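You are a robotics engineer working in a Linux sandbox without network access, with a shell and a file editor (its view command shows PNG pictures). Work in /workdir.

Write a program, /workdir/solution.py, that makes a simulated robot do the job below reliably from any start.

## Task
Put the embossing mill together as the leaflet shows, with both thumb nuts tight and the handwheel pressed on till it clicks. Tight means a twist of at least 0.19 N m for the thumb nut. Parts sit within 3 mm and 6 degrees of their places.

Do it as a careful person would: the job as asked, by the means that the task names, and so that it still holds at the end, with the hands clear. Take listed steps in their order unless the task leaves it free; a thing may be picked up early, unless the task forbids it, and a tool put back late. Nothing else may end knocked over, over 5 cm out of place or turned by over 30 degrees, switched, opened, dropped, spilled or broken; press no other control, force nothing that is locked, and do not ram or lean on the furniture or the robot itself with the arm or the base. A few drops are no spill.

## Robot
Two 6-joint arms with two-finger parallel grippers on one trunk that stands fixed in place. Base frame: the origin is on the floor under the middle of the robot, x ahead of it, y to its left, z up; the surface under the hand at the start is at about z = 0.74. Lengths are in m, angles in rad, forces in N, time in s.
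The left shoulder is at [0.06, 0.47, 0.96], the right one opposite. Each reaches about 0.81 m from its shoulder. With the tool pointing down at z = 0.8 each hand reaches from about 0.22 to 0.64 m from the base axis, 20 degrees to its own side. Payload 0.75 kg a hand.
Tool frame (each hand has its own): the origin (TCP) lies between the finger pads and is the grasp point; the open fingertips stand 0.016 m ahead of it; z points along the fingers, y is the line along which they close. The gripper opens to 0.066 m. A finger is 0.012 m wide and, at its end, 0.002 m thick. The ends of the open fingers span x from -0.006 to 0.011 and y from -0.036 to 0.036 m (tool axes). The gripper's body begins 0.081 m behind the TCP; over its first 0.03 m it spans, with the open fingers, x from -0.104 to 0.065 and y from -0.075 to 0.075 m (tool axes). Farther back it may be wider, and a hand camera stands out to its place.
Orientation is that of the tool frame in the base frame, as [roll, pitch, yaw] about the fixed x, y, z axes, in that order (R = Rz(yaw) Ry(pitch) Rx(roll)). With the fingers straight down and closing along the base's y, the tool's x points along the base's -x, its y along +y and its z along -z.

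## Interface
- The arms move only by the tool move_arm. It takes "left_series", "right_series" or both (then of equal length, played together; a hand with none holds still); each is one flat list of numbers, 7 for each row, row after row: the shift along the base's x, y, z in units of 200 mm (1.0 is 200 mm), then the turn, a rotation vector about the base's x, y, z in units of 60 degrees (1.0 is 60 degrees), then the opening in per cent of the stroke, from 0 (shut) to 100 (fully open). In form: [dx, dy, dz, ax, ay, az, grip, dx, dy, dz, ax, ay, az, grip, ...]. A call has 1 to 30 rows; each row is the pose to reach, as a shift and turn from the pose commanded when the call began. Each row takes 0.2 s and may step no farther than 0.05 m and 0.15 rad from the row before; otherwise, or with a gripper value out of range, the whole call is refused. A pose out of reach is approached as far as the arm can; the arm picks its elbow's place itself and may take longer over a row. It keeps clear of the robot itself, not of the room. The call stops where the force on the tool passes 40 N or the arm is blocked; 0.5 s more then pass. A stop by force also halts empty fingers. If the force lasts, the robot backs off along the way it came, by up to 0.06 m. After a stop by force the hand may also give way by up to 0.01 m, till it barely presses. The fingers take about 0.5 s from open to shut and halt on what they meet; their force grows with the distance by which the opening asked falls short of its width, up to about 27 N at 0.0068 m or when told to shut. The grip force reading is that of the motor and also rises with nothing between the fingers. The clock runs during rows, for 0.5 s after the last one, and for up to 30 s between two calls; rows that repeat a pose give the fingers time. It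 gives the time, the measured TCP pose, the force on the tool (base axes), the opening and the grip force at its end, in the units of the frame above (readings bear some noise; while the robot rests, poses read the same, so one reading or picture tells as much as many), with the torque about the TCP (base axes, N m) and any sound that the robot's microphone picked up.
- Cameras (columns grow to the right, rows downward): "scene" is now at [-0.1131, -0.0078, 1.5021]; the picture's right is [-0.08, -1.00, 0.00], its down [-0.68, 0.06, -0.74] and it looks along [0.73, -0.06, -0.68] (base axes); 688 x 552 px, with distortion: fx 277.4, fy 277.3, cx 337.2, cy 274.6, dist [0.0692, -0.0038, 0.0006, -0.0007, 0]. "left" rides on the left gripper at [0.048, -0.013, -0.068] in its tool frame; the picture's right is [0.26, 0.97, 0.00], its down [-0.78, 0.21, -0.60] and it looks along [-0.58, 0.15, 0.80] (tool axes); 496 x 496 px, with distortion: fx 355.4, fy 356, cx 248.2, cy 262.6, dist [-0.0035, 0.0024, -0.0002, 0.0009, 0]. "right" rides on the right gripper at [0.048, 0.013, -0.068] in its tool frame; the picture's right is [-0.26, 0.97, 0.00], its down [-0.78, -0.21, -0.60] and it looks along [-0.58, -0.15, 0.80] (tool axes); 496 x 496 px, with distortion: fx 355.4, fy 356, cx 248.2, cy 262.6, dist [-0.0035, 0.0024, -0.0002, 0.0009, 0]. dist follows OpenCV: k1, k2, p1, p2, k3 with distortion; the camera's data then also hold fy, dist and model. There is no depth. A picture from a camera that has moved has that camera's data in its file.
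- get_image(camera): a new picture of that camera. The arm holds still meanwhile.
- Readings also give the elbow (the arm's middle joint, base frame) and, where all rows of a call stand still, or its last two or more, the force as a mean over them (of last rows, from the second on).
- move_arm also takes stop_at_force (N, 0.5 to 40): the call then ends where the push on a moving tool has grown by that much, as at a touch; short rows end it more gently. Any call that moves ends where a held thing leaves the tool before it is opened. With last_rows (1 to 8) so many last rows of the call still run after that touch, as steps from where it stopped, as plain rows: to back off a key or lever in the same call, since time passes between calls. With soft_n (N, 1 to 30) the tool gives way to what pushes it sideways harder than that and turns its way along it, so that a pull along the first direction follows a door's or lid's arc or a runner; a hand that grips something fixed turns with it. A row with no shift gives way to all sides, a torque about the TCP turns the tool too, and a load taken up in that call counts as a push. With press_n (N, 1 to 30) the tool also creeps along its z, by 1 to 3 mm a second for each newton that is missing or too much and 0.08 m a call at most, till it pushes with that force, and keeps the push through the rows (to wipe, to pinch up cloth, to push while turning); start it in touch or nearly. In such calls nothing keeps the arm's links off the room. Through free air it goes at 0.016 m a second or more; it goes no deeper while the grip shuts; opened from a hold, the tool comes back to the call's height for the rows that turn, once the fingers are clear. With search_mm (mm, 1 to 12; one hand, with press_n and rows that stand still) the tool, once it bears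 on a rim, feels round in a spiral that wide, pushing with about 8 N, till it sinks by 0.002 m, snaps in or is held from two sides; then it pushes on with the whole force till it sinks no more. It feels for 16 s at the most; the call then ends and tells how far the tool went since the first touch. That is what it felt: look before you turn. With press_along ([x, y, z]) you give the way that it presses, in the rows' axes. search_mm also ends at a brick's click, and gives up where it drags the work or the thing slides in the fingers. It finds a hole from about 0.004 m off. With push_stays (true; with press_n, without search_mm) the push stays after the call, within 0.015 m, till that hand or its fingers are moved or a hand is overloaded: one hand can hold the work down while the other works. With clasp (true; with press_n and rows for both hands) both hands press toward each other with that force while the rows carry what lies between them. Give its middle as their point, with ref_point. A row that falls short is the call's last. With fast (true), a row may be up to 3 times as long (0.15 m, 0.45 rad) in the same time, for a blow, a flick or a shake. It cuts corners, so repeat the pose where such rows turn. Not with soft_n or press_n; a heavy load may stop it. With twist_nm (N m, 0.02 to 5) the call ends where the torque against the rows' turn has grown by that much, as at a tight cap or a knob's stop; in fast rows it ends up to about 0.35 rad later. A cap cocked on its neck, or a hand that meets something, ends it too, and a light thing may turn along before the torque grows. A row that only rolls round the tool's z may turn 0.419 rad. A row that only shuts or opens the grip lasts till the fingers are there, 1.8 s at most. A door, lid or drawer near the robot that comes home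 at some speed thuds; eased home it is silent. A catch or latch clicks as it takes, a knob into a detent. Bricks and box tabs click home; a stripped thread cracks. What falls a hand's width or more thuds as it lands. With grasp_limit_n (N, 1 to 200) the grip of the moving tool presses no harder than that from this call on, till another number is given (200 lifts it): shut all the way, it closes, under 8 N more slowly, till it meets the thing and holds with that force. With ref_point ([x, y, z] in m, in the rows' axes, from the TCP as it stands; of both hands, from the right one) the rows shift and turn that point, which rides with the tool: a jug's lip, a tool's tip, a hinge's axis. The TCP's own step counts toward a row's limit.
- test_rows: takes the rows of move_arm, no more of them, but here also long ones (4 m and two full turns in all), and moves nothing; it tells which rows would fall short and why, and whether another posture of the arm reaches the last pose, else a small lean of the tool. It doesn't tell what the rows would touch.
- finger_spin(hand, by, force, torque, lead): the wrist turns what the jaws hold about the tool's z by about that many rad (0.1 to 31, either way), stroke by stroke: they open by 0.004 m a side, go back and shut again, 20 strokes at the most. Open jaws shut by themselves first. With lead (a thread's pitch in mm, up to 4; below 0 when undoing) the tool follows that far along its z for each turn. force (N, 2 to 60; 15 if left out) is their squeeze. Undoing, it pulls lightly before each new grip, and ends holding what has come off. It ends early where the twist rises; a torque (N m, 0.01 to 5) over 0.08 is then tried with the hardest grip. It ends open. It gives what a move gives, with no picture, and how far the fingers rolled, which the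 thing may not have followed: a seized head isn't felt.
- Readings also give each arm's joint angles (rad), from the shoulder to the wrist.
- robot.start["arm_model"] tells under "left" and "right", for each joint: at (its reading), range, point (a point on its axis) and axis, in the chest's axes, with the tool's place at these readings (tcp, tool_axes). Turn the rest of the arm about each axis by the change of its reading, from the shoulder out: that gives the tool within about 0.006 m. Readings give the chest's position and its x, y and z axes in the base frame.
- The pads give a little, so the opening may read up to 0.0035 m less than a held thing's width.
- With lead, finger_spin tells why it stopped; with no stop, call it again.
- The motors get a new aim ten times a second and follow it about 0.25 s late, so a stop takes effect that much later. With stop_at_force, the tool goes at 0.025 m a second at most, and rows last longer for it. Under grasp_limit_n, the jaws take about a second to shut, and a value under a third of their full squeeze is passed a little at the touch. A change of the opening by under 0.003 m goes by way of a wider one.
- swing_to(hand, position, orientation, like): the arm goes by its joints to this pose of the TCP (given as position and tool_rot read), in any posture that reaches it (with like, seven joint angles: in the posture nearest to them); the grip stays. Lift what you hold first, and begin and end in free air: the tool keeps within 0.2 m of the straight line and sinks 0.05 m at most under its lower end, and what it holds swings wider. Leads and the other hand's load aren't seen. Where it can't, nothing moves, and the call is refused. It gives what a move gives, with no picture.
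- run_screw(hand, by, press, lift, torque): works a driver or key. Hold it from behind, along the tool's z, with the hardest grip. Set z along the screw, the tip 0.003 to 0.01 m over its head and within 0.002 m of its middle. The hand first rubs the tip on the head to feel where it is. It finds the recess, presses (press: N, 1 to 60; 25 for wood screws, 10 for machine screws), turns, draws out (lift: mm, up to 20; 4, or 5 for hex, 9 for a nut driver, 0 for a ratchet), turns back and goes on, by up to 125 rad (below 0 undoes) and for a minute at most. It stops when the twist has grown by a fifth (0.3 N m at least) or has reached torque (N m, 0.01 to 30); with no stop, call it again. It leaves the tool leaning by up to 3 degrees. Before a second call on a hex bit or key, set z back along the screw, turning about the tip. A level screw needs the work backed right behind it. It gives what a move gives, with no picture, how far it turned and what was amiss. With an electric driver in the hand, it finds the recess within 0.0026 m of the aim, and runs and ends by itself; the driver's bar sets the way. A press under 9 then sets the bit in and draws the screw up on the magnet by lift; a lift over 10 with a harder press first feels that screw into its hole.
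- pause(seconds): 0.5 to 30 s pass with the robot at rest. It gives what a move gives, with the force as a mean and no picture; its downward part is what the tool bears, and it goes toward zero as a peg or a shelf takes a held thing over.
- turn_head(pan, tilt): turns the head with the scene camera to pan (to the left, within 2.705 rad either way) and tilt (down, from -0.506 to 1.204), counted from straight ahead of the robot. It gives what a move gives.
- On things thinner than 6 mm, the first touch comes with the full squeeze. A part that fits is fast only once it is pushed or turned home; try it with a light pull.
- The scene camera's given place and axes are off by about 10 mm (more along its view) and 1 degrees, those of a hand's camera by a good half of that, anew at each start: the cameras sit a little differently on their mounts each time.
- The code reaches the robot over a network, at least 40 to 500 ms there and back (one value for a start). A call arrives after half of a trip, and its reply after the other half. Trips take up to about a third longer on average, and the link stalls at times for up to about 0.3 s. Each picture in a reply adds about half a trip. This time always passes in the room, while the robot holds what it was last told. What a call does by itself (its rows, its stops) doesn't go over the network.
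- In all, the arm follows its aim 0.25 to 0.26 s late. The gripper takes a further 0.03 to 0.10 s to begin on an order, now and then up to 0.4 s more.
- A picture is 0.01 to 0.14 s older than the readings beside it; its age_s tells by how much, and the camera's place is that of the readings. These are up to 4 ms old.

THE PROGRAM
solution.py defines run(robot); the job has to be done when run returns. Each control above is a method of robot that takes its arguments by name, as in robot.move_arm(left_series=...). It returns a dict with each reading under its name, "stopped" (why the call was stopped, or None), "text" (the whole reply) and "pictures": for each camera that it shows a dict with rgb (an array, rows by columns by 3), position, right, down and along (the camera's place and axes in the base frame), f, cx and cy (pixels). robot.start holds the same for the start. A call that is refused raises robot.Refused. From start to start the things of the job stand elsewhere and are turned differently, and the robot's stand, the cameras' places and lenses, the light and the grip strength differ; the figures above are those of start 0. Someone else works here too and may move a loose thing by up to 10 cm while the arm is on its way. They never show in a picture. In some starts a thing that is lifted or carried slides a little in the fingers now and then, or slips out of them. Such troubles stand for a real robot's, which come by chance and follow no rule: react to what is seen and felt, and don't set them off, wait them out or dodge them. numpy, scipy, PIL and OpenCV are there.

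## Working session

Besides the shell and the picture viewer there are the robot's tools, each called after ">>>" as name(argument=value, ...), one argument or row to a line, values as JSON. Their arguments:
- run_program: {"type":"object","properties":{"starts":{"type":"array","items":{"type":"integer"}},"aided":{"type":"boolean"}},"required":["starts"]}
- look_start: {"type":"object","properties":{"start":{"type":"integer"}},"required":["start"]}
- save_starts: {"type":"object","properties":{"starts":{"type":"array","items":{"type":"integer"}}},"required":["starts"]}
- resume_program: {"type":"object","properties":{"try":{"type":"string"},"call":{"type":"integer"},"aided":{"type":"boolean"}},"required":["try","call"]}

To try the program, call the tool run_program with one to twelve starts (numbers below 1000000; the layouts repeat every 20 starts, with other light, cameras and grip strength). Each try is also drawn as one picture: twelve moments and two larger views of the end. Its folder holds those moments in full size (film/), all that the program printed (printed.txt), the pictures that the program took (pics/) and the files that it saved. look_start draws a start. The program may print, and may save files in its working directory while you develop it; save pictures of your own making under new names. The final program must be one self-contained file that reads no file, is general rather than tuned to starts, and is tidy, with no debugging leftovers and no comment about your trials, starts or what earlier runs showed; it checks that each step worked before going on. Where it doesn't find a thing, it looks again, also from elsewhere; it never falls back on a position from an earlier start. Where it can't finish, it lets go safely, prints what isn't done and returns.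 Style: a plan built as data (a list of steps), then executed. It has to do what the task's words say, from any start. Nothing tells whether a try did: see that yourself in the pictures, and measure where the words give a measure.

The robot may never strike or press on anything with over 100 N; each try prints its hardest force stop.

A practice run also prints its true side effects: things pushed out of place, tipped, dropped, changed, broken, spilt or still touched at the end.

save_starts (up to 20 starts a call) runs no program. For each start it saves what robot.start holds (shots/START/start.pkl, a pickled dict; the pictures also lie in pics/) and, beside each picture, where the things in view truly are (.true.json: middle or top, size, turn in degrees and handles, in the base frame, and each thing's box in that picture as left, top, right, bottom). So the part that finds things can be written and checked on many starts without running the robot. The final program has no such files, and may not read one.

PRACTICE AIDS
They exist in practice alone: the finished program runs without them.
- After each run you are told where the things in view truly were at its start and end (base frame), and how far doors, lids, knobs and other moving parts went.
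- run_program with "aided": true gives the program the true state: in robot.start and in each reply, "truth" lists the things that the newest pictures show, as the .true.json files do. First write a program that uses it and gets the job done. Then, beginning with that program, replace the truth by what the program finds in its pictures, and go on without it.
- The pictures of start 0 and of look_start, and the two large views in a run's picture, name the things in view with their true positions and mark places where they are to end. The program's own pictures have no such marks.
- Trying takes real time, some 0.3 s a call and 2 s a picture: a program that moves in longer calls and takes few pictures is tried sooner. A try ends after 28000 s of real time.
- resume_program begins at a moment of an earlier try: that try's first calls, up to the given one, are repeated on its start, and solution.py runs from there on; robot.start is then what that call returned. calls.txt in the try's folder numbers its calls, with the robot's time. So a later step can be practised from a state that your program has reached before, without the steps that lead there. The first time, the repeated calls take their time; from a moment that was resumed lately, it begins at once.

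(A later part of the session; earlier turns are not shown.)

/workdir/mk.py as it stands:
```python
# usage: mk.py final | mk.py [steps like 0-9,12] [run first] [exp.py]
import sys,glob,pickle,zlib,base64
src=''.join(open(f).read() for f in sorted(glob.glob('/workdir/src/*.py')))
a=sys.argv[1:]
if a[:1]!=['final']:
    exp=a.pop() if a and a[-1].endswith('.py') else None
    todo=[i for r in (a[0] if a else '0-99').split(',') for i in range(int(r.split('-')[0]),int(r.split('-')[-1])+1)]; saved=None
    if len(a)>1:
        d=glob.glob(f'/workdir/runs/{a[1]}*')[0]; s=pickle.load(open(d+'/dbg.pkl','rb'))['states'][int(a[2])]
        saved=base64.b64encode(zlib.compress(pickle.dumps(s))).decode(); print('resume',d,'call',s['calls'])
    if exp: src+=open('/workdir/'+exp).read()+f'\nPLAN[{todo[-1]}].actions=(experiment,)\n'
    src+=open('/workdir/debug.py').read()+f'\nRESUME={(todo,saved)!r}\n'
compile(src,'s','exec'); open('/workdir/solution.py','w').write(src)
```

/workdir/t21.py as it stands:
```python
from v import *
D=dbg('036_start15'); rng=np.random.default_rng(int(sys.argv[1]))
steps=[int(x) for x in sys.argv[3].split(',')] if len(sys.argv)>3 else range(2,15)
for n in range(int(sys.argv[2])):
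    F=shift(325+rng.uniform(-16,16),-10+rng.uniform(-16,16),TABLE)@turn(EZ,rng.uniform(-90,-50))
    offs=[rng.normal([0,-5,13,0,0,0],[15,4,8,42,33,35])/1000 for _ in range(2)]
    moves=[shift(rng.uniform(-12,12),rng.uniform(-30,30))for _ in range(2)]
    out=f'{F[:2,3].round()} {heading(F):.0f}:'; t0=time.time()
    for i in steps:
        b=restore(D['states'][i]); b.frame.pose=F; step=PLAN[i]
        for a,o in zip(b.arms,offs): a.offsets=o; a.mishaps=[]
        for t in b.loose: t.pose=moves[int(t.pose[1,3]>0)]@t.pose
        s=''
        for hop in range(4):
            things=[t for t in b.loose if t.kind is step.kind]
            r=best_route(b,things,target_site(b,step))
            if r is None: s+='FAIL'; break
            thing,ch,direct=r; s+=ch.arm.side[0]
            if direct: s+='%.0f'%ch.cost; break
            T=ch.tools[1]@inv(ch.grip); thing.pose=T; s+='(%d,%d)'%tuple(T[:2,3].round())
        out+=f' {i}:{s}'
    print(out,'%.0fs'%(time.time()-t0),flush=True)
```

```bash
cd /workdir; cat src/g_planning.py src/h_job.py
```

```text
# ---------------------------------------------------------------- choosing grips and views

STEEPEST = 38.0     # how far the hand can lean with its fingertips on the table, in degrees


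@dataclass(eq=False)
class Thing:
    kind: Kind
    pose: np.ndarray
    examined: bool = False      # it has been seen from several sides, so that its way round is sure

    @property
    def body(self):
        return self.kind.shape, self.pose

    @property
    def middle(self):
        return apply(self.pose, self.kind.middle)


@dataclass
class Site:
    """Where a part is to be gripped or let go, and what the hand has to keep clear of there."""
    pose: np.ndarray
    things: list
    floor: float = TABLE
    way: np.ndarray = None      # the direction in which the hand comes and goes; by default its own
    play: float = 7.0           # how far the fingers stand off the part on each side
    upright: bool = False       # the tool has to stand in line with the part
    twins: list = None          # the part's turns that will do here, if not all of them
    room: float = 0.5           # the least gap that the hand has to keep


@dataclass
class Choice:
    arm: Arm
    grip: np.ndarray
    width: float
    tools: list                 # the tool's pose at each site
    cost: float


def gap(shape, T, things):
    """Roughly the least distance between a shape and the things, up to 10 mm."""
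    least, points = 10.0, apply(T, shape.edges[:, :3])
    for thing in things:
        local = apply(inv(thing.pose), points)
        corners = thing.kind.corners
        local = local[((local > corners.min(0) - 10) & (local < corners.max(0) + 10)).all(1)]
        if len(local):
            rim = apply(inv(T) @ thing.pose, thing.kind.shape.edges[::2, :3])
            least = min(least, -thing.kind.shape.depth(local).max(), -shape.depth(rim).max())
    return least


def withdrawn(tool, site, distance):
    return shift(*distance * (-tool[:3, 2] if site.way is None else site.way)) @ tool


def crowding(arm, tool, width, site):
    """What it costs that the open hand comes near things on its way in and out."""
    hand = hand_shape(round(min(width + 2 * site.play, STROKE)))
    least = 3 + apply(tool, np.concatenate(hand.corners))[:, 2].min() - site.floor
    least = least if least > 3 + site.room else -np.inf
    for distance in (0, 12, 30, 55):
        if least > site.room:
            T = withdrawn(tool, site, distance)
            least = -np.inf if arm.meets_deck(T) else min(least, gap(hand, T, site.things))
    return max(0.0, 8 - least) ** 2 / 10 if least > site.room else np.inf


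def choose(arms, kind, sites, grips=None):
    """The arm and grip that serve best at all the sites, or None."""
    options = []
    for arm in arms:
        for hold, width, cost in grips or kind.grips:
            ranked = []
            for site in sites:
                tools = [T for T in (site.pose @ twin @ hold for twin in site.twins or kind.twins)
                         if T[2, 2] < (-0.995 if site.upright else -0.6)]
                costs = [arm.strain(T) + 0.5 * arm.strain(withdrawn(T, site, 25)) + 6 * (1 + T[2, 2])
                         + (abs(arm.solve(T)[5]) if site.upright else 0) for T in tools]
                ranked.append(sorted((r for r in zip(costs, tools) if r[0] < np.inf), key=lambda r: r[0]))
            if all(ranked):
                options.append((cost + sum(r[0][0] for r in ranked), cost, arm, hold, width, ranked))
    best = None
    for bound, cost, arm, hold, width, ranked in sorted(options, key=lambda option: option[0]):
        if best and bound >= best.cost:
            break
        tools = []
        for site, candidates in zip(sites, ranked):
            least, tool = np.inf, None
            for strain, T in candidates if cost < np.inf else ():
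                if strain < least and (total := strain + arm.misgiving(T) + crowding(arm, T, width, site)) < least:
                    least, tool = total, T
            cost += least
            tools.append(tool)
        if cost < (best.cost if best else np.inf):
            best = Choice(arm, hold, width, tools, cost)
    return best


def laying(kind, grip):
    """What it costs to lay a part so gripped into its handiest rest, and the turn from which it tips into that."""
    ways = []
    for number, rest in enumerate(kind.rests):
        T = min((rest @ twin for twin in kind.twins), key=lambda T: (T @ grip)[2, 2])
        along = (T @ grip)[:3, 2]
        tilt = max(0, angle(along, -EZ) - STEEPEST)
        ways.append((max(tilt, kind.steady), 20 * number + tilt / 2, turn(unit(np.cross(along, -EZ)), tilt) @ T))
    return min(ways, key=lambda way: way[:2])[1:]


def view(arm, point, distance, roll=0.0, lean=0.0):
    """A pose from which the hand's camera sees a point above the fingertips, rolled and leaning about as wished."""
    sight = unit(np.array([12.0, 0, 16]) - arm.mount[:3, 3])
    bearing = np.degrees(np.arctan2(*(point - SHOULDERS[arm.side])[1::-1]))
    rated = []
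    for r in range(-150, 151, 15):
        for tilt in range(-10, 51, 10):
            T = turn(EZ, bearing) @ turn(EY, -tilt) @ turn(EZ, r) @ DOWN
            T[:3, 3] = point - apply(T, arm.mount[:3, 3] + distance * sight)
            if arm.lowest(T) > SKY - 5 and T[0, 3] > 240:
                rated.append((arm.strain(T) + abs(r - roll) / 30 + abs(tilt - lean) / 10, T))
    cost, T = min(rated, key=lambda r: r[0], default=(np.inf, None))
    return T if cost < np.inf else None


# ---------------------------------------------------------------- seeing where things are

WORKPLACE = shift(325, -12, TABLE) @ turn(EZ, -66)      # where both hands reach all of the frame from above
AHEAD, BESIDE = (560, -60), [(580, -310), (600, 200)]   # the first looks: at the middle of the bench, and to its sides
GRID = [(x, y) for x in (300, 470, 640) for y in range(-430, 430, 170)]
ROLLS = (0, 70, -70)
FRAME_SEEN = 0.46                                       # the least score of a true sighting
NEW_STAND = 1 / np.r_[14, 14, np.inf, np.inf, np.inf, 0.07]     # a frame seen this far off has been moved


def levelled(T):
    """The frame's pose as it stands on the table."""
    return shift(*apply(T, FRAME.middle)[:2], TABLE) @ turn(EZ, heading(T))


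def around(point):
    """Points to look at all over the bench, the nearest first."""
    return sorted(GRID, key=lambda other: np.linalg.norm(np.subtract(other, point[:2])))


class Bench:
    """The arms, and what they have seen of the frame and the parts."""

    def __init__(self, robot, parts):
        self.robot, self.due = robot, Counter(parts)    # how many parts of each kind have yet to be put in
        self.arms = [Arm(robot, 'right'), Arm(robot, 'left')]
        self.busy = list(self.arms)         # the arms that are not at their resting places
        self.frame, self.loose = None, []
        self.seats = []                     # (kind, pose in the frame) of the parts put in
        self.sightings = []                 # (arm, joints, camera pose in the frame, number of the frame's stand)
        self.stands = []
        self.built = FRAME                  # the frame with those parts in it
        self.hints, self.sweeps = [], 0     # places near which parts went astray; how often the bench was searched
        self.insertion = None               # the part that is being put in

    @property
    def mill(self):
        return [self.frame] + [Thing(kind, self.frame.pose @ seat) for kind, seat in self.seats]

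    def besides(self, thing=None):
        return [other for other in self.loose + self.mill if other is not thing]

    def add(self, kind, seat):
        self.seats.append((kind, seat))
        self.due[kind] -= 1
        self.built = replace(FRAME, shape=FRAME.shape.carrying([(kind.shape, seat) for kind, seat in self.seats]))

    def rest(self, arm):
        side = np.sign(SHOULDERS[arm.side][1])
        arm.travel(shift(290, 330 * side, 970) @ turn(EZ, -30 * side) @ DOWN)
        if arm in self.busy:
            self.busy.remove(arm)

    def use(self, arm):
        """Gives the bench to one arm."""
        for other in list(self.busy):
            if other is not arm:
                self.rest(other)
        self.busy = [arm]

    def look(self, arm, point, distance, roll=0.0, lean=0.0):
        T = view(arm, np.asarray(point, float), distance, roll, lean)
        if T is None:
            return None
        self.use(arm)
        arm.travel(T)
        return arm.picture()

    def by_nearness(self, point):
        return sorted(self.arms, key=lambda arm: np.linalg.norm(SHOULDERS[arm.side][:2] - point[:2]))

    def glance(self, point, distance, roll=0.0):
        """A picture of a point by whichever hand can take one, or None."""
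        pictures = (self.look(arm, point, distance + more, roll)
                    for arm in self.by_nearness(point) for more in (0, 40, 90))
        return next(filter(None, pictures), None)

    # -- calibration

    def calibrate_camera(self, arm):
        """Finds the camera's true place on the hand from the fingers' outlines, and the table's colour."""
        self.rest(arm)
        cov = spread(7, 0.35)
        for width in (STROKE, 42, 54, STROKE):
            arm.open(width)
            picture, fingers = arm.picture(), finger_shape(round(arm.width, 1))
            picture.fingers, T = [], arm.tool
            for _ in range(5):
                found = fit(picture, fingers, T, carried(cov, picture.eye, T[:3, 3]), keep=8)
                T = found.pose
                if found.score > 0.65:
                    break
            if found.score > 0.6:
                arm.mount = inv(T) @ picture.camera
                cov = carried(found.cov, T[:3, 3], picture.eye) + spread(0.25, 0.02)
                if arm.white is not None:
                    return arm.open()
                side = np.sign(SHOULDERS[arm.side][1])
                bare = picture.project(np.array([(x, side * y, TABLE) for x in range(250, 430, 6)
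                                                 for y in range(120, 390, 6)], float))
                colours = picture.sample(picture.smooth, bare[picture.inside(bare)][None])[0]
                colours = colours[colours[:, 1] > 0.7 * np.percentile(colours[:, 1], 80)]
                unclipped = colours[colours.max(1) < 248]
                arm.white = np.median(unclipped if len(unclipped) > 20 else colours, 0)
        raise Trouble(f'the {arm.side} camera does not show the fingers clearly')

    def adjust(self):
        """The joint offsets of both arms, and the frame's stands, that best explain all sightings."""
        def misses(x):
            out = [x[:12] / 0.04]
            for arm, joints, camera, stand in self.sightings:
                a, (sx, sy, yaw) = 6 * self.arms.index(arm), x[12:].reshape(-1, 3)[stand]
                seen = shift(sx, sy, TABLE) @ turn(EZ, yaw) @ camera @ inv(arm.mount)
                out.append(difference(seen, forward(arm.side, joints + x[a:a + 6])) / ([1.2] * 3 + [0.005] * 3))
            return np.concatenate(out)
        start = np.concatenate([arm.offsets for arm in self.arms] + self.stands)
        x = least_squares(misses, start, loss='soft_l1', f_scale=2, x_scale='jac').x
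        self.arms[0].offsets, self.arms[1].offsets = x[:6], x[6:12]
        self.stands = list(x[12:].reshape(-1, 3))
        self.frame.pose = shift(*self.stands[-1][:2], TABLE) @ turn(EZ, self.stands[-1][2])

    def sight(self, arm, picture):
        """Adds a sighting of the frame; if it is not where it was, it has a new stand."""
        known, shape, found = any(a is arm for a, *_ in self.sightings), self.built.shape, None
        for mm, degrees in ((0, 0), (25, 15)) if known else ():
            T = self.frame.pose
            cov = carried(spread(5, 1.2), arm.tool[:3, 3], T[:3, 3]) + spread((mm, mm, 0), (0, 0, degrees))
            found = fit(picture, shape, T, cov, keep=8)
            if found.score > FRAME_SEEN:
                break
        if not found or found.score <= FRAME_SEEN:
            found = next(iter(find(picture, self.built, 1.5 if known else 4)), None)
            if not found or found.score <= FRAME_SEEN:
                return False
            facing = EX if self.frame is None else self.frame.pose[:3, 1]
            T = max((found.pose @ twin for twin in HALF_TURN), key=lambda U: U[:3, 1] @ facing)
            found = fit(picture, shape, T, carried(spread(1, 0.5), picture.eye, T[:3, 3]))
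        if self.frame is None or known and np.linalg.norm(difference(found.pose, self.frame.pose) * NEW_STAND) > 1:
            self.frame = Thing(FRAME, levelled(found.pose))
            self.new_stand()
        self.sightings.append((arm, arm.joints, inv(found.pose) @ picture.camera, len(self.stands) - 1))
        self.adjust()
        return True

    def new_stand(self):
        self.stands.append(np.r_[self.frame.pose[:2, 3], heading(self.frame.pose)])

    def search_frame(self):
        """Looks where the frame was, and then over the whole bench, until it is seen."""
        first = self.frame.pose[:2, 3] if self.frame else AHEAD
        if self.frame:
            self.new_stand()
        for point in [first] + around(first):
            for arm in sorted(self.by_nearness(point), key=lambda arm: bool(arm.held)):
                picture = self.look(arm, (*point, TABLE + 40), 350)
                if picture and self.sight(arm, picture):
                    return
        raise Trouble('the mill frame is not to be seen')

    def measure_frame(self, rolls):
        """Looks at the frame from several sides with each hand, which also calibrates the arms."""
        for arm in sorted(self.arms, key=lambda a: a not in self.busy):
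            seen = 0
            for roll in [*rolls, 30, -30, 110, -110]:
                if seen < len(rolls):
                    picture = self.look(arm, self.frame.middle, 290, roll, 10 * (roll == 0))
                    seen += bool(picture and self.sight(arm, picture))
            if not seen:
                raise Trouble(f'the {arm.side} camera does not show the mill frame')

    # -- close looks

    def see_frame(self, arm, picture, seat=None, kind=None):
        """The frame's pose as this picture shows it, close to the hand."""
        others = [(arm.held.kind.shape, arm.tool @ arm.hold)] if arm.held else []
        others += [(kind.shape, self.frame.pose @ seat)] if kind else []
        T, best = self.frame.pose, None
        for mm, degrees in ((2, 1), (6, 3), (15, 8)):
            cov = carried(spread(2, 0.5), arm.tool[:3, 3], T[:3, 3]) + spread((mm, mm, 0), (0, 0, degrees))
            found = fit(picture, self.built.shape, T, cov, others)
            best = found if best is None or found.score > best.score + 0.03 else best
            if best.score > 0.48:
                break
        if best.score < 0.33:
            raise Trouble('the mill frame is not where it was')
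        self.frame.pose = levelled(best.pose)
        return best.pose

    def see_hold(self, arm, picture, frame=None):
        """Renews the pose of the held part in the hand; it may have slid in the fingers."""
        kind, tool = arm.held.kind, arm.tool
        others = [] if frame is None else [(self.built.shape, frame)]
        pivot, best = np.array([PAD, 0, 12]), None
        for swing, mm, degrees in ((0, 0.6, 1), (0, 2.5, 5), (0, 6, 14), *[(a, 4, 12) for a in (30, -30, 60, -60)]):
            T = tool @ about(pivot, EY, swing) @ arm.hold
            cov = carried(spread((mm, 0.4, mm), (1.2, degrees, 1.2), tool), apply(tool, pivot), T[:3, 3])
            found = fit(picture, kind.shape, T, cov, others)
            best = found if best is None or found.score > best.score + 0.05 else best
            if mm > 1 and best.score > 0.48:
                break
        if best.score < 0.35:
            raise Trouble(f'the {kind.name} is not to be seen in the hand')
        arm.hold = inv(tool) @ kind.nearest(best.pose, tool @ arm.hold)

    def see_part(self, arm, picture, thing, mm):
        """Renews the pose of a lying part; False if it is not there."""
        kind, others, best = thing.kind, [t.body for t in self.besides(thing)], None
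        for scale, tilt in ((1, 0.7), (2.5, 0.7), (1.5, 6)):
            cov = spread(mm * scale, (tilt, tilt, 1.2 * mm * scale))
            found = fit(picture, kind.shape, thing.pose, carried(cov, thing.middle, thing.pose[:3, 3]), others)
            best = found if best is None or found.score > best.score + 0.05 else best
            if best.score > (0.52 if scale == 1 else 0.45):
                break
        if best.score > 0.42:
            best = best if thing.examined else right_way_round(picture, kind, best, others)
            thing.pose = kind.nearest(best.pose, thing.pose)
        return best.score > 0.42

    # -- surveys

    def examine(self, thing, guesses=()):
        """Looks at a part from three sides and tries the guesses, or all ways to lie; False if it is not there."""
        kind, middle = thing.kind, thing.middle
        pictures = [picture for roll in (0, 90, -90) if (picture := self.glance(middle, 230, roll))]
        guesses = guesses or [shift(*middle) @ way @ shift(*-kind.middle) for way in kind.lying]
        found = fit_all(pictures, kind, guesses, [other.body for other in self.besides(thing)])
        thing.pose, thing.examined = found.pose, True
        return found.score > 0.46

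    def is_new(self, thing):
        return not any(other.kind is thing.kind and np.linalg.norm(other.middle - thing.middle) < 18
                       or other.kind.shape.depth(apply(inv(other.pose), thing.middle[None]))[0] > -2
                       for other in self.besides(self.frame))

    def note(self, picture, kind):
        """Enters the parts of a kind that a picture shows; once one has gone astray, they may lie any way."""
        for found in find(picture, kind, 5 if self.hints else 0.8, [thing.body for thing in self.besides()]):
            thing = Thing(kind, found.pose)
            whole = picture.inside(picture.project(apply(found.pose, np.concatenate(kind.body)))).all()
            plain = not self.hints and found.score > 0.45 and found.pose[2, 2] > 0.99
            if whole and self.lacks(kind) and self.is_new(thing):
                if plain or self.examine(thing) and self.is_new(thing):
                    self.loose.append(thing)

    def lacks(self, kind):
        return sum(thing.kind is kind for thing in self.loose) < self.due[kind]

    def forget(self, things):
        """Drops what is known of these parts, but for where to look for them first."""
        self.loose = [thing for thing in self.loose if thing not in things]
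        self.hints = [thing.middle for thing in things] + self.hints

    def survey(self, kinds, points):
        """Looks at the points from three sides, and then over the whole bench, till all parts of the kinds are known."""
        views = [(point, roll) for roll in ROLLS for point in points]
        for point, roll in views + [(point, ROLLS[self.sweeps % 3]) for point in around(points[0])]:
            if not any(map(self.lacks, kinds)):
                return
            if picture := self.glance(np.r_[point[:2], TABLE + 20], 310, roll):
                for kind in filter(self.lacks, kinds):
                    self.note(picture, kind)
        self.sweeps += 1
```

```bash
cd /workdir; sed -n 1,290p src/i_skills.py
```

```text
# ---------------------------------------------------------------- handling

FRICTION_RADIUS = 113.0     # how far from its middle the frame bears on the table
SEATED = 2.9                # a part that is seen this near its seat, and goes no farther, is home
DETOUR = 5.0                # what it costs to set a part down and grip it anew
STAGES = [(330, -230), (290, 120), (340, 190), (450, 55), (290, -300), (300, 270), (390, -170), (480, -40)]


def source_site(bench, thing):
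    return Site(thing.pose, bench.besides(thing), floor=thing.kind.foot(thing.pose), play=4)


def table_site(bench, thing, spot, lying=SAME):
    """A site on the table.  The part may face any way, but its top must not point away from the arm."""
    outward = unit(spot - SHOULDERS[bench.by_nearness(spot)[0].side][:2])
    yaws = [inv(lying) @ T for yaw in range(0, 360, 30) if (T := turn(EZ, yaw) @ lying)[:2, 2] @ outward < 0.35]
    return Site(shift(*spot, TABLE - thing.kind.foot(lying)) @ lying, bench.besides(thing), play=4, twins=yaws)


def free_spots(bench, thing):
    """Places on the table where there is room for a part, and where nothing has gone wrong."""
    mishaps = [T[:3, 3] for arm in bench.arms for T in arm.mishaps]
    for spot in STAGES:
        site = table_site(bench, thing, spot)
        if (all(np.linalg.norm((point - site.pose[:3, 3]) * [1, 1, 0.35]) > 35 for point in mishaps)
                and all(gap(thing.kind.shape, site.pose @ yaw, site.things) >= 10 for yaw in site.twins[::2])):
            yield spot


def pick(bench, thing, choice):
    """Grips a lying part, steering by two looks at it, and lifts it; False if it does not lie as planned."""
    arm, kind, site = choice.arm, thing.kind, source_site(bench, thing)
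    bench.use(arm)
    arm.open()
    planned, hold = thing.pose, inv(choice.tools[0]) @ thing.pose
    arm.travel(withdrawn(choice.tools[0], site, 60))
    for distance, mm in ((24, 4.0), (12, 1.5)):
        if not bench.see_part(arm, arm.picture(), thing, mm):
            bench.forget([thing])
            arm.mishaps.append(choice.tools[0])
            return False
        off = difference(thing.pose, planned)
        if np.linalg.norm(off[:3]) > 12 or np.linalg.norm(off[3:]) > 0.2:
            return False
        tool = thing.pose @ inv(hold)
        if distance == 12:
            arm.open(choice.width + 2 * site.play + 1)
        arm.move(withdrawn(tool, site, distance), stride=12)
    arm.settle(withdrawn(tool, site, 10), 0.9, tool[:3, 2], tries=3)
    arm.move(withdrawn(tool, site, 1), stride=4)
    arm.settle(tool, 0.9, np.zeros(3), tries=2)
    arm.shut()
    if abs(arm.width - choice.width) > 4:
        bench.forget([thing])
        raise Trouble(f'the fingers shut to {arm.width:.1f} mm on the {kind.name}')
    arm.held, arm.hold = thing, nudged(hold, difference(inv(arm.tool) @ thing.pose, hold) * [1, 0, 1, 0, 1, 0])
    bench.loose.remove(thing)
    arm.move(shift(z=15) @ arm.tool, stride=6)
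    arm.follow([arm.solve(arm.raised(arm.tool))])
    bench.see_hold(arm, arm.picture())
    return True


def let_go(arm, play, way, distance):
    """Opens the fingers a little and draws the hand back."""
    arm.relax()
    arm.held = None
    arm.open(arm.width + 2 * play + 1)
    arm.move(shift(*distance * way) @ arm.tool, stride=8)


def put_aside(bench, arm, near=None):
    """Sets the held part down on a free spot, as nearly upright as the hand can lay it."""
    thing, kind, grip = arm.held, arm.held.kind, inv(arm.hold)
    near = arm.tool if near is None else near
    spots = sorted(free_spots(bench, thing), key=lambda spot: np.linalg.norm(spot - near[:2, 3]))
    sites = (replace(table_site(bench, thing, spot, laying(kind, grip)[1]), floor=TABLE - 20) for spot in spots)
    choice = next(filter(None, (choose([arm], kind, [site], [(grip, arm.width, 0)]) for site in sites)), None)
    if choice is None:
        raise Trouble(f'there is no room to set the {kind.name} down')
    tool = shift(z=TABLE - arm.lowest(choice.tools[0], arm.width)) @ choice.tools[0]
    bench.use(arm)
    arm.travel(shift(z=25) @ tool)
    arm.settle(shift(z=8) @ tool, 1.0, tries=3)
    arm.move(shift(z=-4) @ tool, stride=3, free=False)
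    lying = kind.nearest(arm.tool @ arm.hold, turn(EZ, heading(arm.tool @ arm.hold)))
    thing.pose = shift(z=TABLE - kind.foot(lying)) @ lying
    bench.loose.append(thing)
    let_go(arm, 6, -tool[:3, 2], 35)
    if angle(lying[:3, 2], EZ) > 6:
        bench.forget([thing])


def as_held(arm, site):
    """The choice of bringing the held part to a site just as it sits in the fingers, or None."""
    return choose([arm], arm.held.kind, [replace(site, play=0, room=-0.5, twins=None)], [(inv(arm.hold), arm.width, 0)])


def fetch(bench, step):
    """Gets the step's part into a hand that can put it in, by way of a free spot on the table if need be."""
    kind = step.kind
    for arm in bench.arms:
        if arm.held:
            if choice := as_held(arm, target_site(bench, step)):
                bench.use(arm)
                return choice
            put_aside(bench, arm)
    for _ in range(8):
        bench.survey([kind], bench.hints[:2] or BESIDE)
        things = [thing for thing in bench.loose if thing.kind is kind]
        if not things:
            raise Trouble(f'the {kind.name} is not to be seen')
        route = best_route(bench, things, target_site(bench, step))
        if route is None:
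            bench.forget(things)
            bring_frame(bench, step)
            raise Trouble(f'no grip gets the {kind.name} from where it lies to its place')
        thing, choice, direct = route
        if pick(bench, thing, choice):
            if direct:
                return choice
            put_aside(bench, choice.arm, choice.tools[1])
    raise Trouble(f'the {kind.name} could not be picked up')


def best_route(bench, things, target):
    """Which of the things to take, with which grip, and whether that grip also serves at the target."""
    kind = things[0].kind
    things = [thing for thing in things if gap(kind.shape, thing.pose, [bench.frame]) < 3] or things
    routes = [(choice.cost, thing, choice, True) for thing in things
              if (choice := choose(bench.arms, kind, [source_site(bench, thing), target]))]
    if min((route[0] for route in routes), default=np.inf) > DETOUR:
        routes += [(DETOUR + cost, thing, choice, False) for thing in things
                   for cost, choice in stagings(bench, thing, target)]
    return min(routes, key=lambda route: route[0])[1:] if routes else None


def stagings(bench, thing, target):
    """Grips, with their costs, that take the part to a handier spot, and turn it upright or part of the way there."""
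    kind, source = thing.kind, source_site(bench, thing)
    grips = [grip for grip in (*kind.grips, *kind.turning) if choose(bench.arms, kind, [source], [grip])]
    for rank, spot in enumerate(free_spots(bench, thing)):
        onward = choose(bench.arms, kind, [table_site(bench, thing, spot), target])
        for grip in grips if onward else ():
            cost, lying = laying(kind, grip[0])
            if choice := choose(bench.arms, kind, [source, table_site(bench, thing, spot, lying)], [grip]):
                yield choice.cost + cost + onward.cost + 2 * (rank // 2), choice


def misfit(kind, T, goal, way):
    """How far the ends of a part stand off the goal along the way, and by how much at most they are off that line."""
    points = kind.middle + np.array([[1], [-1]]) * 0.42 * np.ptp(kind.corners, axis=0) * np.eye(3)[:, None]
    off = (apply(T, points) - apply(goal, points)).reshape(-1, 3)
    along = off @ way
    return along, np.linalg.norm(off - along[:, None] * way, axis=1).max()


class Insertion:
    """Steers a held part along a straight way to its seat in the frame."""

    def __init__(self, bench, choice, step, left_at=None):
        self.bench, self.arm, self.step, self.kind = bench, choice.arm, step, step.kind
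        self.frame = bench.frame.pose
        self.seat = self.kind.nearest(step.seat, inv(self.frame) @ choice.tools[-1] @ self.arm.hold)
        self.left_at = left_at      # how far from its seat the part was let go

    @property
    def way(self):
        return self.frame[:3, :3] @ self.step.way

    @property
    def misfit(self):
        return misfit(self.kind, self.arm.tool @ self.arm.hold, self.frame @ self.seat, self.way)

    @property
    def offset(self):
        return self.misfit[0].mean()

    def tool(self, offset):
        """The tool's pose with the part that far from its seat."""
        return shift(*offset * self.way) @ self.frame @ self.seat @ inv(self.arm.hold)

    def look(self):
        picture = self.arm.picture()
        self.frame = self.bench.see_frame(self.arm, picture)
        self.bench.see_hold(self.arm, picture, self.frame)

    def approach(self):
        self.arm.travel(self.tool(self.step.contacts[0][0] + 18))
        self.look()

    def align(self, offset, tolerance):
        """Brings the part in line at that distance from its seat, and checks it in a picture."""
        if not as_held(self.arm, target_site(self.bench, self.step)):
            raise Trouble(f'the {self.kind.name} has slid too far in the fingers')
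        for attempt in range(3):
            self.arm.settle(self.tool(offset), 0.75 * tolerance, self.way, tries=6)
            self.look()
            if self.misfit[1] < tolerance * (1.4 + 0.5 * attempt) and abs(self.offset - offset) < 3:
                return

    def push(self, distance, gain=0.7, most=1.0, aim=np.zeros(3)):
        """Pushes the part on along its way, and toward its line or a point beside it."""
        aside = (self.frame @ self.seat - self.arm.tool @ self.arm.hold)[:3, 3] + aim
        aside -= self.way * (aside @ self.way)
        self.arm.push(gain * aside / max(1, gain * np.linalg.norm(aside) / most) - distance * self.way)

    def feel_in(self, contact, press):
        """Advances the part in small steps; while it stands on a rim, it is slid round its line under a light push."""
        stood = 0
        for _ in range(26):
            if self.offset < max(contact - 4.5, 3):
                return True
            load = self.arm.force @ self.way
            advance = 2.0 if self.offset > contact + 2 else np.clip(0.6 * (press - load), -1.5, 2)
            stood += advance < 1.2
            radius = np.clip(0.2 * (stood - 3), 0, 1.8) * (self.offset > contact - 2)
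            self.push(advance + 0.8 * (self.offset < contact - 2), most=1.4 if stood else 1.0,
                      aim=radius * rotation(0.7 * stood * self.way) @ self.frame[:3, 1])
        return False

    def sink(self, depth, patience):
        """Advances the part in its guides till it is that far from its seat, or goes no farther."""
        self.arm.move(self.tool(depth), stride=3.5, free=False)
        pressed = 0
        while self.offset > depth and pressed < patience:
            before = self.offset
            self.push(1.8, most=1.5)
            pressed = pressed + 1 if before - self.offset < 0.5 else 0

    def back_off(self, contact):
        self.arm.move(self.tool(contact + 10), stride=6, free=False)
        self.look()

    def enter(self, contact, tolerance):
        """Gets the part past the place where it first meets its guides."""
        for press in (7, 8, 10, 12):
            self.align(contact + 6, tolerance)
            if self.feel_in(contact, press):
                return
            self.back_off(contact)
        raise Trouble(f'the {self.kind.name} does not go in')

    def home(self):
        self.sink(-2.5, patience=2)
        self.look()
        return self.offset < SEATED - 0.5 or self.misfit[0].max() < SEATED

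    def hand_over(self):
        """From now on the frame bears the part, and the hand must not lift it out."""
        self.left_at, self.arm.held = self.offset, None

    def release(self, play=3):
        """Leaves the part where it is, and draws the hand back to where its camera shows all of it."""
        if self.arm.held:
            self.hand_over()
        if self.arm.opening == 0:
            let_go(self.arm, play, self.way, min(self.step.contacts[0][0], 30) + 15)
            self.arm.open()

    def inspect(self):
        """Looks at the part that was let go, and gives how far its farther end is from the seat."""
        bench, arm, kind = self.bench, self.arm, self.kind
        self.frame = bench.frame.pose
        if np.linalg.norm((self.tool(30) - arm.tool)[:3, 3]) > 45:
            bench.use(arm)
            arm.travel(self.tool(35))
        picture, seat = arm.picture(), shift(*self.left_at * self.step.way) @ self.seat
        self.frame = bench.see_frame(arm, picture, seat, kind)
        goal, best = self.frame @ self.seat, None
        for cov in (spread(0.5 + self.step.way, 1.5, self.frame), spread(4, 6)):
            found = fit(picture, kind.shape, self.frame @ seat, cov, [(bench.built.shape, self.frame)])
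            best = found if best is None or found.score > best.score + 0.05 else best
            if best.score > 0.45:
                break
        along, aside = misfit(kind, kind.nearest(best.pose, goal), goal, self.way)
        if best.score < 0.3 or aside > 3.5:
            bench.hints.insert(0, goal[:2, 3])
            raise Lost(f'the {kind.name} is not in its place')
        self.left_at = along.mean()
        return along.max()


def target_site(bench, step):
    """A nut has to be held in line to be turned, and a bar by the end that meets its stud first."""
    F = bench.frame.pose
    return Site(F @ step.seat, bench.mill, way=F[:3, :3] @ step.way, play=3, upright=step.kind is NUT,
                twins=[SAME] if step.kind is BAR else None)
```

```bash
cd /workdir; sed -n 291,560p src/i_skills.py; cat src/j_plan.py
```

```text
def bring_near(bench, step):
    bench.insertion = Insertion(bench, fetch(bench, step), step)
    bench.insertion.approach()
    return bench.insertion


def fell_in(bench, step):
    """Whether the part has left the fingers on its way in and is now on its guides; if it lies askew, it is noted."""
    insertion = bench.insertion
    if not insertion or insertion.step is not step or insertion.arm.held or insertion.left_at is not None:
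        return False
    goal, way = bench.frame.pose @ insertion.seat, insertion.way
    thing, bench.insertion = Thing(step.kind, goal), None
    if bench.examine(thing, [shift(*offset * way) @ goal for offset in range(0, step.contacts[0][0] + 4, 8)]):
        along, aside = misfit(step.kind, step.kind.nearest(thing.pose, goal), goal, way)
        if along.mean() > -6 and aside < 5:
            bench.insertion, insertion.left_at = insertion, max(along.mean(), 0)
        elif along.mean() > -6:
            bench.loose.insert(0, thing)
    return bench.insertion is insertion


def put_in(bench, step):
    if fell_in(bench, step):
        return
    insertion = bring_near(bench, step)
    for contact in step.contacts:
        insertion.enter(*contact)
    for _ in range(3):
        if insertion.home():
            return
        insertion.back_off(contact[0])
        insertion.enter(*contact)
    if not insertion.home():
        raise Trouble(f'the {step.kind.name} sticks {insertion.offset:.1f} mm short of its seat')


def check_seat(bench, step):
    """Lets the part go and looks at it; one that has not come to its seat is taken out again."""
    insertion = bench.insertion
    insertion.release()
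    if (high := insertion.inspect()) > SEATED:
        bench.loose.insert(0, Thing(step.kind, insertion.frame @ shift(*insertion.left_at * step.way) @ insertion.seat))
        raise Lost(f'the {step.kind.name} stands {high:.1f} mm off its seat')
    bench.add(step.kind, step.seat)


# -- the nuts

SWING = 2.75                # a stroke turns the wrist from this angle on one side to the same on the other
LIGHT = 12                  # the grip for running a nut down, in N
SNUG, TIGHT = 0.17, 0.30    # wrist torques in N m; the latter allows for friction and for the reading's error
WRIST_STIFFNESS = 8.6       # N m for each rad by which the last joint trails its command


def set_nut_on(bench, step):
    if fell_in(bench, step):
        return
    insertion = bring_near(bench, step)
    insertion.enter(*step.contacts[0])
    insertion.sink(3, patience=1)
    insertion.look()
    insertion.hand_over()


def start_thread(bench, step):
    """Gives the nut a first turn, if the fingers are still on it."""
    arm = bench.insertion.arm
    if arm.opening == 0:
        arm.shut(LIGHT)
        arm.roll(SWING)


def change_hands(bench, step):
    """Leaves the nut to the other arm if that one is less stretched over it."""
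    insertion, choice = bench.insertion, choose(bench.arms, NUT, [target_site(bench, step)])
    if choice and choice.arm is bench.by_nearness(choice.tools[0][:2, 3])[0] and choice.arm is not insertion.arm:
        insertion.release(8)
        choice.arm.hold = inv(choice.grip)
        bench.insertion = Insertion(bench, choice, step, insertion.left_at)


def regrip_nut(insertion, angle):
    """Opens the fingers, turns the wrist back to that angle and centres it over the nut; gives the nut's height."""
    arm = insertion.arm
    if arm.opening == 0:
        arm.relax()
        arm.open(42)
        arm.roll(angle)
    height = insertion.inspect()
    over = arm.solve(insertion.frame @ shift(z=insertion.left_at + 21.5) @ insertion.step.seat @ DOWN)[:5]
    if abs(arm.joints[5] - angle) > 0.2:
        arm.move(shift(z=15) @ arm.at(np.r_[over, arm.joints[5]]) @ shift(-PAD))
        arm.roll(angle)
    T = arm.at(np.r_[over, angle]) @ shift(-PAD)
    arm.move(T, stride=4)
    arm.creep(T, 1.3)
    return height


def run_nut_down(bench, step):
    """Turns the nut stroke by stroke until it bears on its bar.  The hand bears down, or it would ride up and off."""
    insertion, arm, heights = bench.insertion, bench.insertion.arm, []
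    while len(heights) < 4 or heights[-4] - heights[-1] > 0.8:
        heights.append(regrip_nut(insertion, -SWING))
        near = heights[-1] < 1.9
        arm.shut(200 if near else LIGHT)
        arm.move(shift(z=-1.5) @ arm.tool, free=False)
        for angle in np.linspace(-SWING, SWING, 23 if near else 2)[1:]:
            arm.roll(angle)
            if near and arm.twist > SNUG:
                return
    raise Trouble(f'the thumb nut goes no farther, {heights[-1]:.1f} mm above its bar')


def tighten_nut(bench, step):
    """Turns the nut in small steps, till both the torque reading and the wrist's lag show that it is tight."""
    insertion, arm = bench.insertion, bench.insertion.arm
    regrip_nut(insertion, 0)
    arm.shut()
    if abs(arm.width - 23) > 4:
        raise Trouble('the fingers missed the thumb nut')
    arm.relax()
    while arm.command[5] < SWING:
        arm.roll(arm.command[5] + (0.03 if arm.twist > 0.1 else 0.12))
        if min(arm.twist, WRIST_STIFFNESS * (arm.command - arm.joints + arm.sag)[5]) > TIGHT:
            return insertion.release(8)
    raise Trouble('the thumb nut does not come tight')


# -- the handwheel

def slide_on(bench, step):
    """Threads the wheel onto its shaft."""
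    if fell_in(bench, step):
        return
    insertion, (contact, tolerance) = bring_near(bench, step), step.contacts[0]
    for _ in range(5):
        insertion.align(contact + 4, tolerance)
        insertion.arm.settle(insertion.tool(contact + 1), 0.5, insertion.way)
        for _ in range(11):
            insertion.push(2, 0.6, 1)
            if insertion.offset < contact - 8:
                return insertion.hand_over()
        insertion.back_off(contact)
    raise Trouble('the handwheel does not go onto its shaft')


def press_home(bench, step):
    """Presses the wheel on till it clicks; if nothing is heard, a light pull has to show that it is fast."""
    insertion, arm = bench.insertion, bench.insertion.arm
    if arm.opening:
        insertion.inspect()
        arm.move(insertion.tool(insertion.left_at), stride=6)
        arm.shut()
    clicks = arm.clicks
    for _ in range(14):
        insertion.push(3.5, 0.3, 0.5)
        if arm.clicks > clicks:
            break
    else:
        arm.move(insertion.tool(0), free=False)
        for _ in range(5):
            insertion.push(-3, 0)
            if insertion.offset > 4:
                insertion.left_at = insertion.offset
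                raise Trouble('the handwheel has not clicked')
    insertion.left_at = 0.0
    insertion.release(8)


# -- the frame

def towed(T, hitch, middle):
    """The poses through which the frame slides when it is pulled by a point of its own till its middle is there."""
    path = [T]
    for _ in range(4):
        step = (middle + path[-1][:3, :3] @ hitch - apply(T, hitch)) * [1, 1, 0] / 20
        path = [T]
        for _ in range(20):
            lever = path[-1][:3, :3] @ hitch * [1, 1, 0]
            swing = np.degrees(np.cross(lever, step)[2] / (FRICTION_RADIUS ** 2 + lever @ lever))
            path.append(shift(*step) @ path[-1] @ about(hitch, EZ, swing))
    return path


def towing(bench, middle):
    """The grip on a pillar that brings the frame there best turned, with the pads facing the pull; and its path."""
    start, ways = bench.frame.pose, []
    pull = unit(apply(inv(start), middle))
    for hitch in [np.array([sx * PILLAR[0], sy * PILLAR[1], 39]) for sx in SIGNS for sy in SIGNS]:
        path = towed(start, hitch, middle)
        grips = [(grip(hitch, side * apply(turn(EZ, askew), pull), lean, 5), 16.0, (askew / 20) ** 2 + abs(lean) / 20)
                 for askew in (0, -15, 15, -30, 30, -45, 45) for side in SIGNS for lean in range(-45, 46, 15)]
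        sites = [Site(T, [Thing(kind, T @ seat) for kind, seat in [(FRAME, SAME)] + bench.seats] + bench.loose, play=4)
                 for T in (path[0], path[-1])]
        choice = choose(bench.arms, FRAME, sites, grips)
        if choice:
            ways.append((choice.cost + abs(wrapped(heading(path[-1]) - heading(WORKPLACE))) / 2, choice, path))
    if not ways:
        raise Trouble('the mill frame is out of reach')
    return min(ways, key=lambda way: way[0])[1:]


def tow(bench, middle):
    """Slides the frame over the table by one of its pillars."""
    choice, path = towing(bench, middle)
    arm = choice.arm
    bench.use(arm)
    arm.open()
    arm.travel(path[0] @ choice.grip @ shift(z=-85))
    for distance in (35, 20):
        seen = bench.see_frame(arm, arm.picture())
        arm.move(seen @ choice.grip @ shift(z=-distance), stride=10)
        arm.open(choice.width + 9 + (distance > 20) * 20)
    arm.settle(seen @ choice.grip @ shift(z=-20), 0.9, arm.tool[:3, 2], tries=3)
    arm.move(seen @ choice.grip, stride=5)
    arm.shut()
    hold, lag = inv(path[0]) @ arm.tool, np.zeros(3)
    for i in (8, 14, 18, 20, 20, 20):
        if abs(arm.width - choice.width) > 4 or np.linalg.norm(lag) > 55:
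            break
        aim = shift(*lag) @ path[i] @ hold
        arm.move(aim, stride=9, free=False)
        lag = (aim - arm.tool)[:3, 3] * [1, 1, 0]
        bench.frame.pose = levelled(arm.tool @ inv(hold))
        if np.linalg.norm((path[-1] @ hold - arm.tool)[:2, 3]) < 6:
            break
    let_go(arm, 4, -arm.tool[:3, 2], 45)
    arm.open()
    bench.search_frame()


def prepare(bench, step):
    for arm in bench.arms:
        if arm.white is None:
            bench.calibrate_camera(arm)
    bench.search_frame()
    bench.measure_frame((0, 75, -75))
    bench.survey(list(bench.due), BESIDE)
    if missing := [kind.name for kind in bench.due if bench.lacks(kind)]:
        raise Trouble('not to be seen: ' + ', '.join(missing))


def bring_frame(bench, step):
    """Tows the frame straight out from between the boards, and then sideways to the workplace."""
    for attempt in range(6):
        off = (WORKPLACE - bench.frame.pose)[:3, 3]
        if np.abs(off).max() < 12 + 2 * attempt:
            return bench.measure_frame((0, 80))
        tow(bench, WORKPLACE[:3, 3] - off * EY * (off[0] < -50))
    raise Trouble('the mill frame does not come to the workplace')


# ---------------------------------------------------------------- the plan

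@dataclass
class Step:
    title: str
    actions: tuple
    kind: Kind = None
    seat: np.ndarray = None     # the part's pose in the frame
    contacts: tuple = ()        # (distance from the seat where the part meets a guide, how well it has to be in line)
    way: np.ndarray = field(default_factory=lambda: EZ)


SET_IN = (put_in, check_seat)
SCREW_ON = (set_nut_on, start_thread, change_hands, run_nut_down, tighten_nut, check_seat)
PRESS_ON = (slide_on, press_home, check_seat)
SIDES = {'far from the handwheel': -HOUSING, 'by the handwheel': HOUSING}
PLAN = [
    Step('find the frame and the parts', (prepare,)),
    Step('slide the frame within reach of both hands', (bring_frame,)),
    Step('rubber roller', SET_IN, RUBBER_ROLLER, shift(z=40), ((61, 1.5), (8, 0.7))),
    *[Step(f'bearing {side}', SET_IN, BEARING, shift(x, 0, 45), ((51, 0.7),)) for side, x in SIDES.items()],
    Step('brass roller', SET_IN, BRASS_ROLLER, shift(z=72), ((29, 1.5), (7, 0.7))),
    *[Step(f'pressure block {side}', SET_IN, BLOCK, shift(x, 0, 72), ((24, 0.7),)) for side, x in SIDES.items()],
    *[Step(f'clamp bar {side}', SET_IN, BAR, shift(x, 0, POST_TOP), ((20, 0.6),)) for side, x in SIDES.items()],
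    *[Step(f'thumb nut {side}', SCREW_ON, NUT, shift(x, POST, 104), ((13, 0.6),)) for side, x in SIDES.items()],
    *[Step(f'feed table {side}', SET_IN, FEED_TABLE, shift(0, y, 48), ((6, 0.7),))
      for side, y in (('by the studs', PILLAR[1]), ('by the dowels', -PILLAR[1]))],
    Step('handwheel', PRESS_ON, WHEEL, shift(68, 0, 72), ((16, 0.7),), EX),
]
ATTEMPTS = 8


def clear(bench, arm):
    """Gets a hand into free air, and notes whether it still holds its part."""
    if arm.held and arm.width < arm.gripped - 4:
        bench.hints.insert(0, arm.tool[:2, 3])
        arm.held = None
    if not arm.held and arm.opening == 0:
        arm.open(arm.width + 8)
    arm.anchor()
    if not arm.held:
        arm.open()


def recover(bench, afresh):
    """Frees the arms and looks at the frame again; to begin afresh, a held part is put down and looked at anew."""
    for arm in list(bench.busy):
        arm.mishaps.append(arm.tool)
        clear(bench, arm)
        if afresh and (thing := arm.held):
            put_aside(bench, arm)
            bench.forget([thing])
    if bench.frame:
        bench.search_frame()


def carry_out(bench, step):
    """Goes through a step's actions; one that fails is tried anew."""
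    done = 0
    for attempt in range(ATTEMPTS):
        try:
            if attempt:
                recover(bench, afresh=attempt % 2 == 0)
            while done < len(step.actions):
                step.actions[done](bench, step)
                done += 1
            return True
        except Exception as trouble:
            print(f'{step.title}: {trouble}')
            done *= not isinstance(trouble, Lost)
    return False


def withdraw(bench):
    """Sets down what a hand still holds, and takes both hands out of the way."""
    for arm in list(bench.busy):
        for _ in range(2):
            try:
                clear(bench, arm)
                if arm.held:
                    put_aside(bench, arm)
                bench.rest(arm)
                break
            except Exception as trouble:
                print(f'withdrawing the {arm.side} hand: {trouble}')


def run(robot):
    bench, steps = Bench(robot, [step.kind for step in PLAN if step.kind]), list(PLAN)
    while steps and carry_out(bench, steps[0]):
        steps.pop(0)
    withdraw(bench)
    print('Not done: ' + '; '.join(step.title for step in steps) if steps else 'The mill is put together.')
```

```bash
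cd /workdir; python3 mk.py 0-14; (timeout 500 python3 t21.py 1 40 10,11 > o1.txt 2>&1 &  timeout 500 python3 t21.py 2 12 > o2.txt 2>&1; wait); cat o1.txt o2.txt
```

```text
[325.   4.] -84: 10:r(450,55)l1 11:r(330,-230)r2 9s
[317.  -2.] -79: 10:r(450,55)l1 11:r(330,-230)r1 9s
[311.  -5.] -56: 10:r(330,-230)r4 11:r(330,-230)r1 14s
[337. -11.] -79: 10:r(450,55)l1 11:r(330,-230)r1 10s
[338.   0.] -55: 10:r(450,55)l1 11:r(330,-230)r1 10s
[312.  -6.] -75: 10:r(450,55)l1 11:r(330,-230)r1 15s
[313. -14.] -73: 10:r(330,-230)r4 11:r(330,-230)r1 14s
[334.  -2.] -66: 10:r(450,55)l1 11:r(330,-230)r1 9s
[336. -22.] -61: 10:r(330,-230)r4 11:r(330,-230)r1 12s
[330. -14.] -75: 10:r(450,55)l1 11:r(330,-230)r1 12s
[321.  -2.] -89: 10:r(450,55)l1 11:r(330,-230)r1 10s
[340.  -9.] -59: 10:r(330,-230)r7 11:r(330,-230)r1 25s
[315.  -9.] -72: 10:r(330,-230)r6 11:r(330,-230)r1 26s
[330.  -7.] -89: 10:r(450,55)l1 11:r(330,-230)r2 9s
[333. -15.] -85: 10:r(450,55)l1 11:r(330,-230)r2 8s
[330.  -4.] -83: 10:r(450,55)l1 11:r(330,-230)r1 8s
[324.   1.] -88: 10:r(450,55)l1 11:r(330,-230)r2 8s
[329. -25.] -87: 10:r(330,-230)r5 11:r(330,-230)r1 13s
[326. -11.] -68: 10:r(450,55)l1 11:r(330,-230)r1 12s
[339.  -5.] -84: 10:r(450,55)l1 11:r(330,-230)r2 9s
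[340. -20.] -71: 10:r(450,55)l1 11:r(330,-230)r1 13s
[330. -17.] -62: 10:r(330,-230)r4 11:r(330,-230)r2 12s
[323. -13.] -62: 10:r(330,-230)r4 11:r(330,-230)r1 13s
[313.  -8.] -67: 10:r(330,-230)r5 11:r(330,-230)r1 12s
[314.  -3.] -74: 10:r(450,55)l1 11:r(330,-230)r2 11s
[321. -11.] -54: 10:r(330,-230)r3 11:r(330,-230)r1 9s
[313.  -1.] -63: 10:r(450,55)l1 11:r(330,-230)r1 10s
[332. -13.] -71: 10:r(450,55)l1 11:r(330,-230)r1 8s
[340.   6.] -88: 10:r(450,55)l1 11:r(330,-230)r2 6s
[329. -15.] -81: 10:r(450,55)l1 11:r(330,-230)r2 9s
[339. -19.] -61: 10:r(330,-230)r5 11:r(330,-230)r2 11s
[315.   0.] -77: 10:r(450,55)l1 11:r(330,-230)r1 9s
[337.   3.] -53: 10:FAIL 11:r(330,-230)r1 9s
[328.  -9.] -72: 10:r(450,55)l1 11:r(330,-230)r2 13s
[340. -14.] -80: 10:r(450,55)l1 11:r(330,-230)r1 10s
[321. -17.] -61: 10:r(330,-230)r3 11:r(330,-230)r2 10s
[335. -17.] -81: 10:r(450,55)l1 11:r(330,-230)r2 10s
[337. -15.] -77: 10:r(450,55)l1 11:r(330,-230)r1 11s
[311. -22.] -60: 10:r(330,-230)r2 11:r(330,-230)r1 12s
[315.   3.] -51: 10:r(330,-230)r6 11:r(330,-230)r1 19s
[317. -16.] -57: 2:l5 3:r1 4:r1 5:l0 6:r4 7:r5 8:r3 9:r4 10:r(330,-230)r3 11:r(330,-230)r1 12:l3 13:l3 14:r1 21s
[315. -15.] -70: 2:l3 3:r1 4:r1 5:l0 6:r4 7:r5 8:r3 9:r3 10:r(330,-230)r4 11:r(330,-230)r2 12:l4 13:l2 14:r1 22s
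[337. -12.] -54: 2:l5 3:r1 4:r1 5:l0 6:r5 7:r5 8:r3 9:r4 10:r(330,-230)r5 11:r(330,-230)r1 12:l3 13:l3 14:r1 30s
[334. -13.] -82: 2:l3 3:r1 4:r1 5:l0 6:r5 7:r5 8:r6 9:r3 10:r(450,55)l1 11:r(330,-230)r2 12:l13 13:l2 14:r1 75s
[316.  -4.] -68: 2:l3 3:r1 4:r1 5:l0 6:r4 7:r5 8:r4 9:r2 10:r(450,55)l1 11:r(330,-230)r1 12:l3 13:l2 14:r1 23s
[309. -21.] -82: 2:l3 3:r1 4:r1 5:l0 6:r4 7:r5 8:r3 9:r3 10:r(330,-230)r3 11:r(330,-230)r2 12:l8 13:l2 14:r1 55s
[334. -24.] -51: 2:l3 3:r1 4:r1 5:l0 6:r4 7:r5 8:r3 9:r4 10:r(330,-230)r2 11:r(330,-230)r1 12:l3 13:l5 14:r1 20s
[327.  -3.] -82: 2:l4 3:r1 4:r1 5:l0 6:r5 7:r5 8:r6 9:r4 10:r(450,55)l1 11:r(330,-230)r2 12:l7 13:l2 14:r1 75s
[331. -23.] -71: 2:l4 3:r1 4:r1 5:l0 6:r4 7:r5 8:r3 9:r2 10:r(330,-230)r4 11:r(330,-230)r1 12:l8 13:l2 14:r1 56s
[330.   4.] -84: 2:l5 3:r2 4:r1 5:l0 6:r5 7:r5 8:r7 9:r4 10:r(450,55)l1 11:r(330,-230)r1 12:l6 13:l2 14:r1 72s
[332. -18.] -87: 2:l2 3:r1 4:r1 5:l0 6:r5 7:r5 8:r5 9:r4 10:r(450,55)l1 11:r(330,-230)r2 12:l(480,-40)r9 13:l2 14:r1 44s
```

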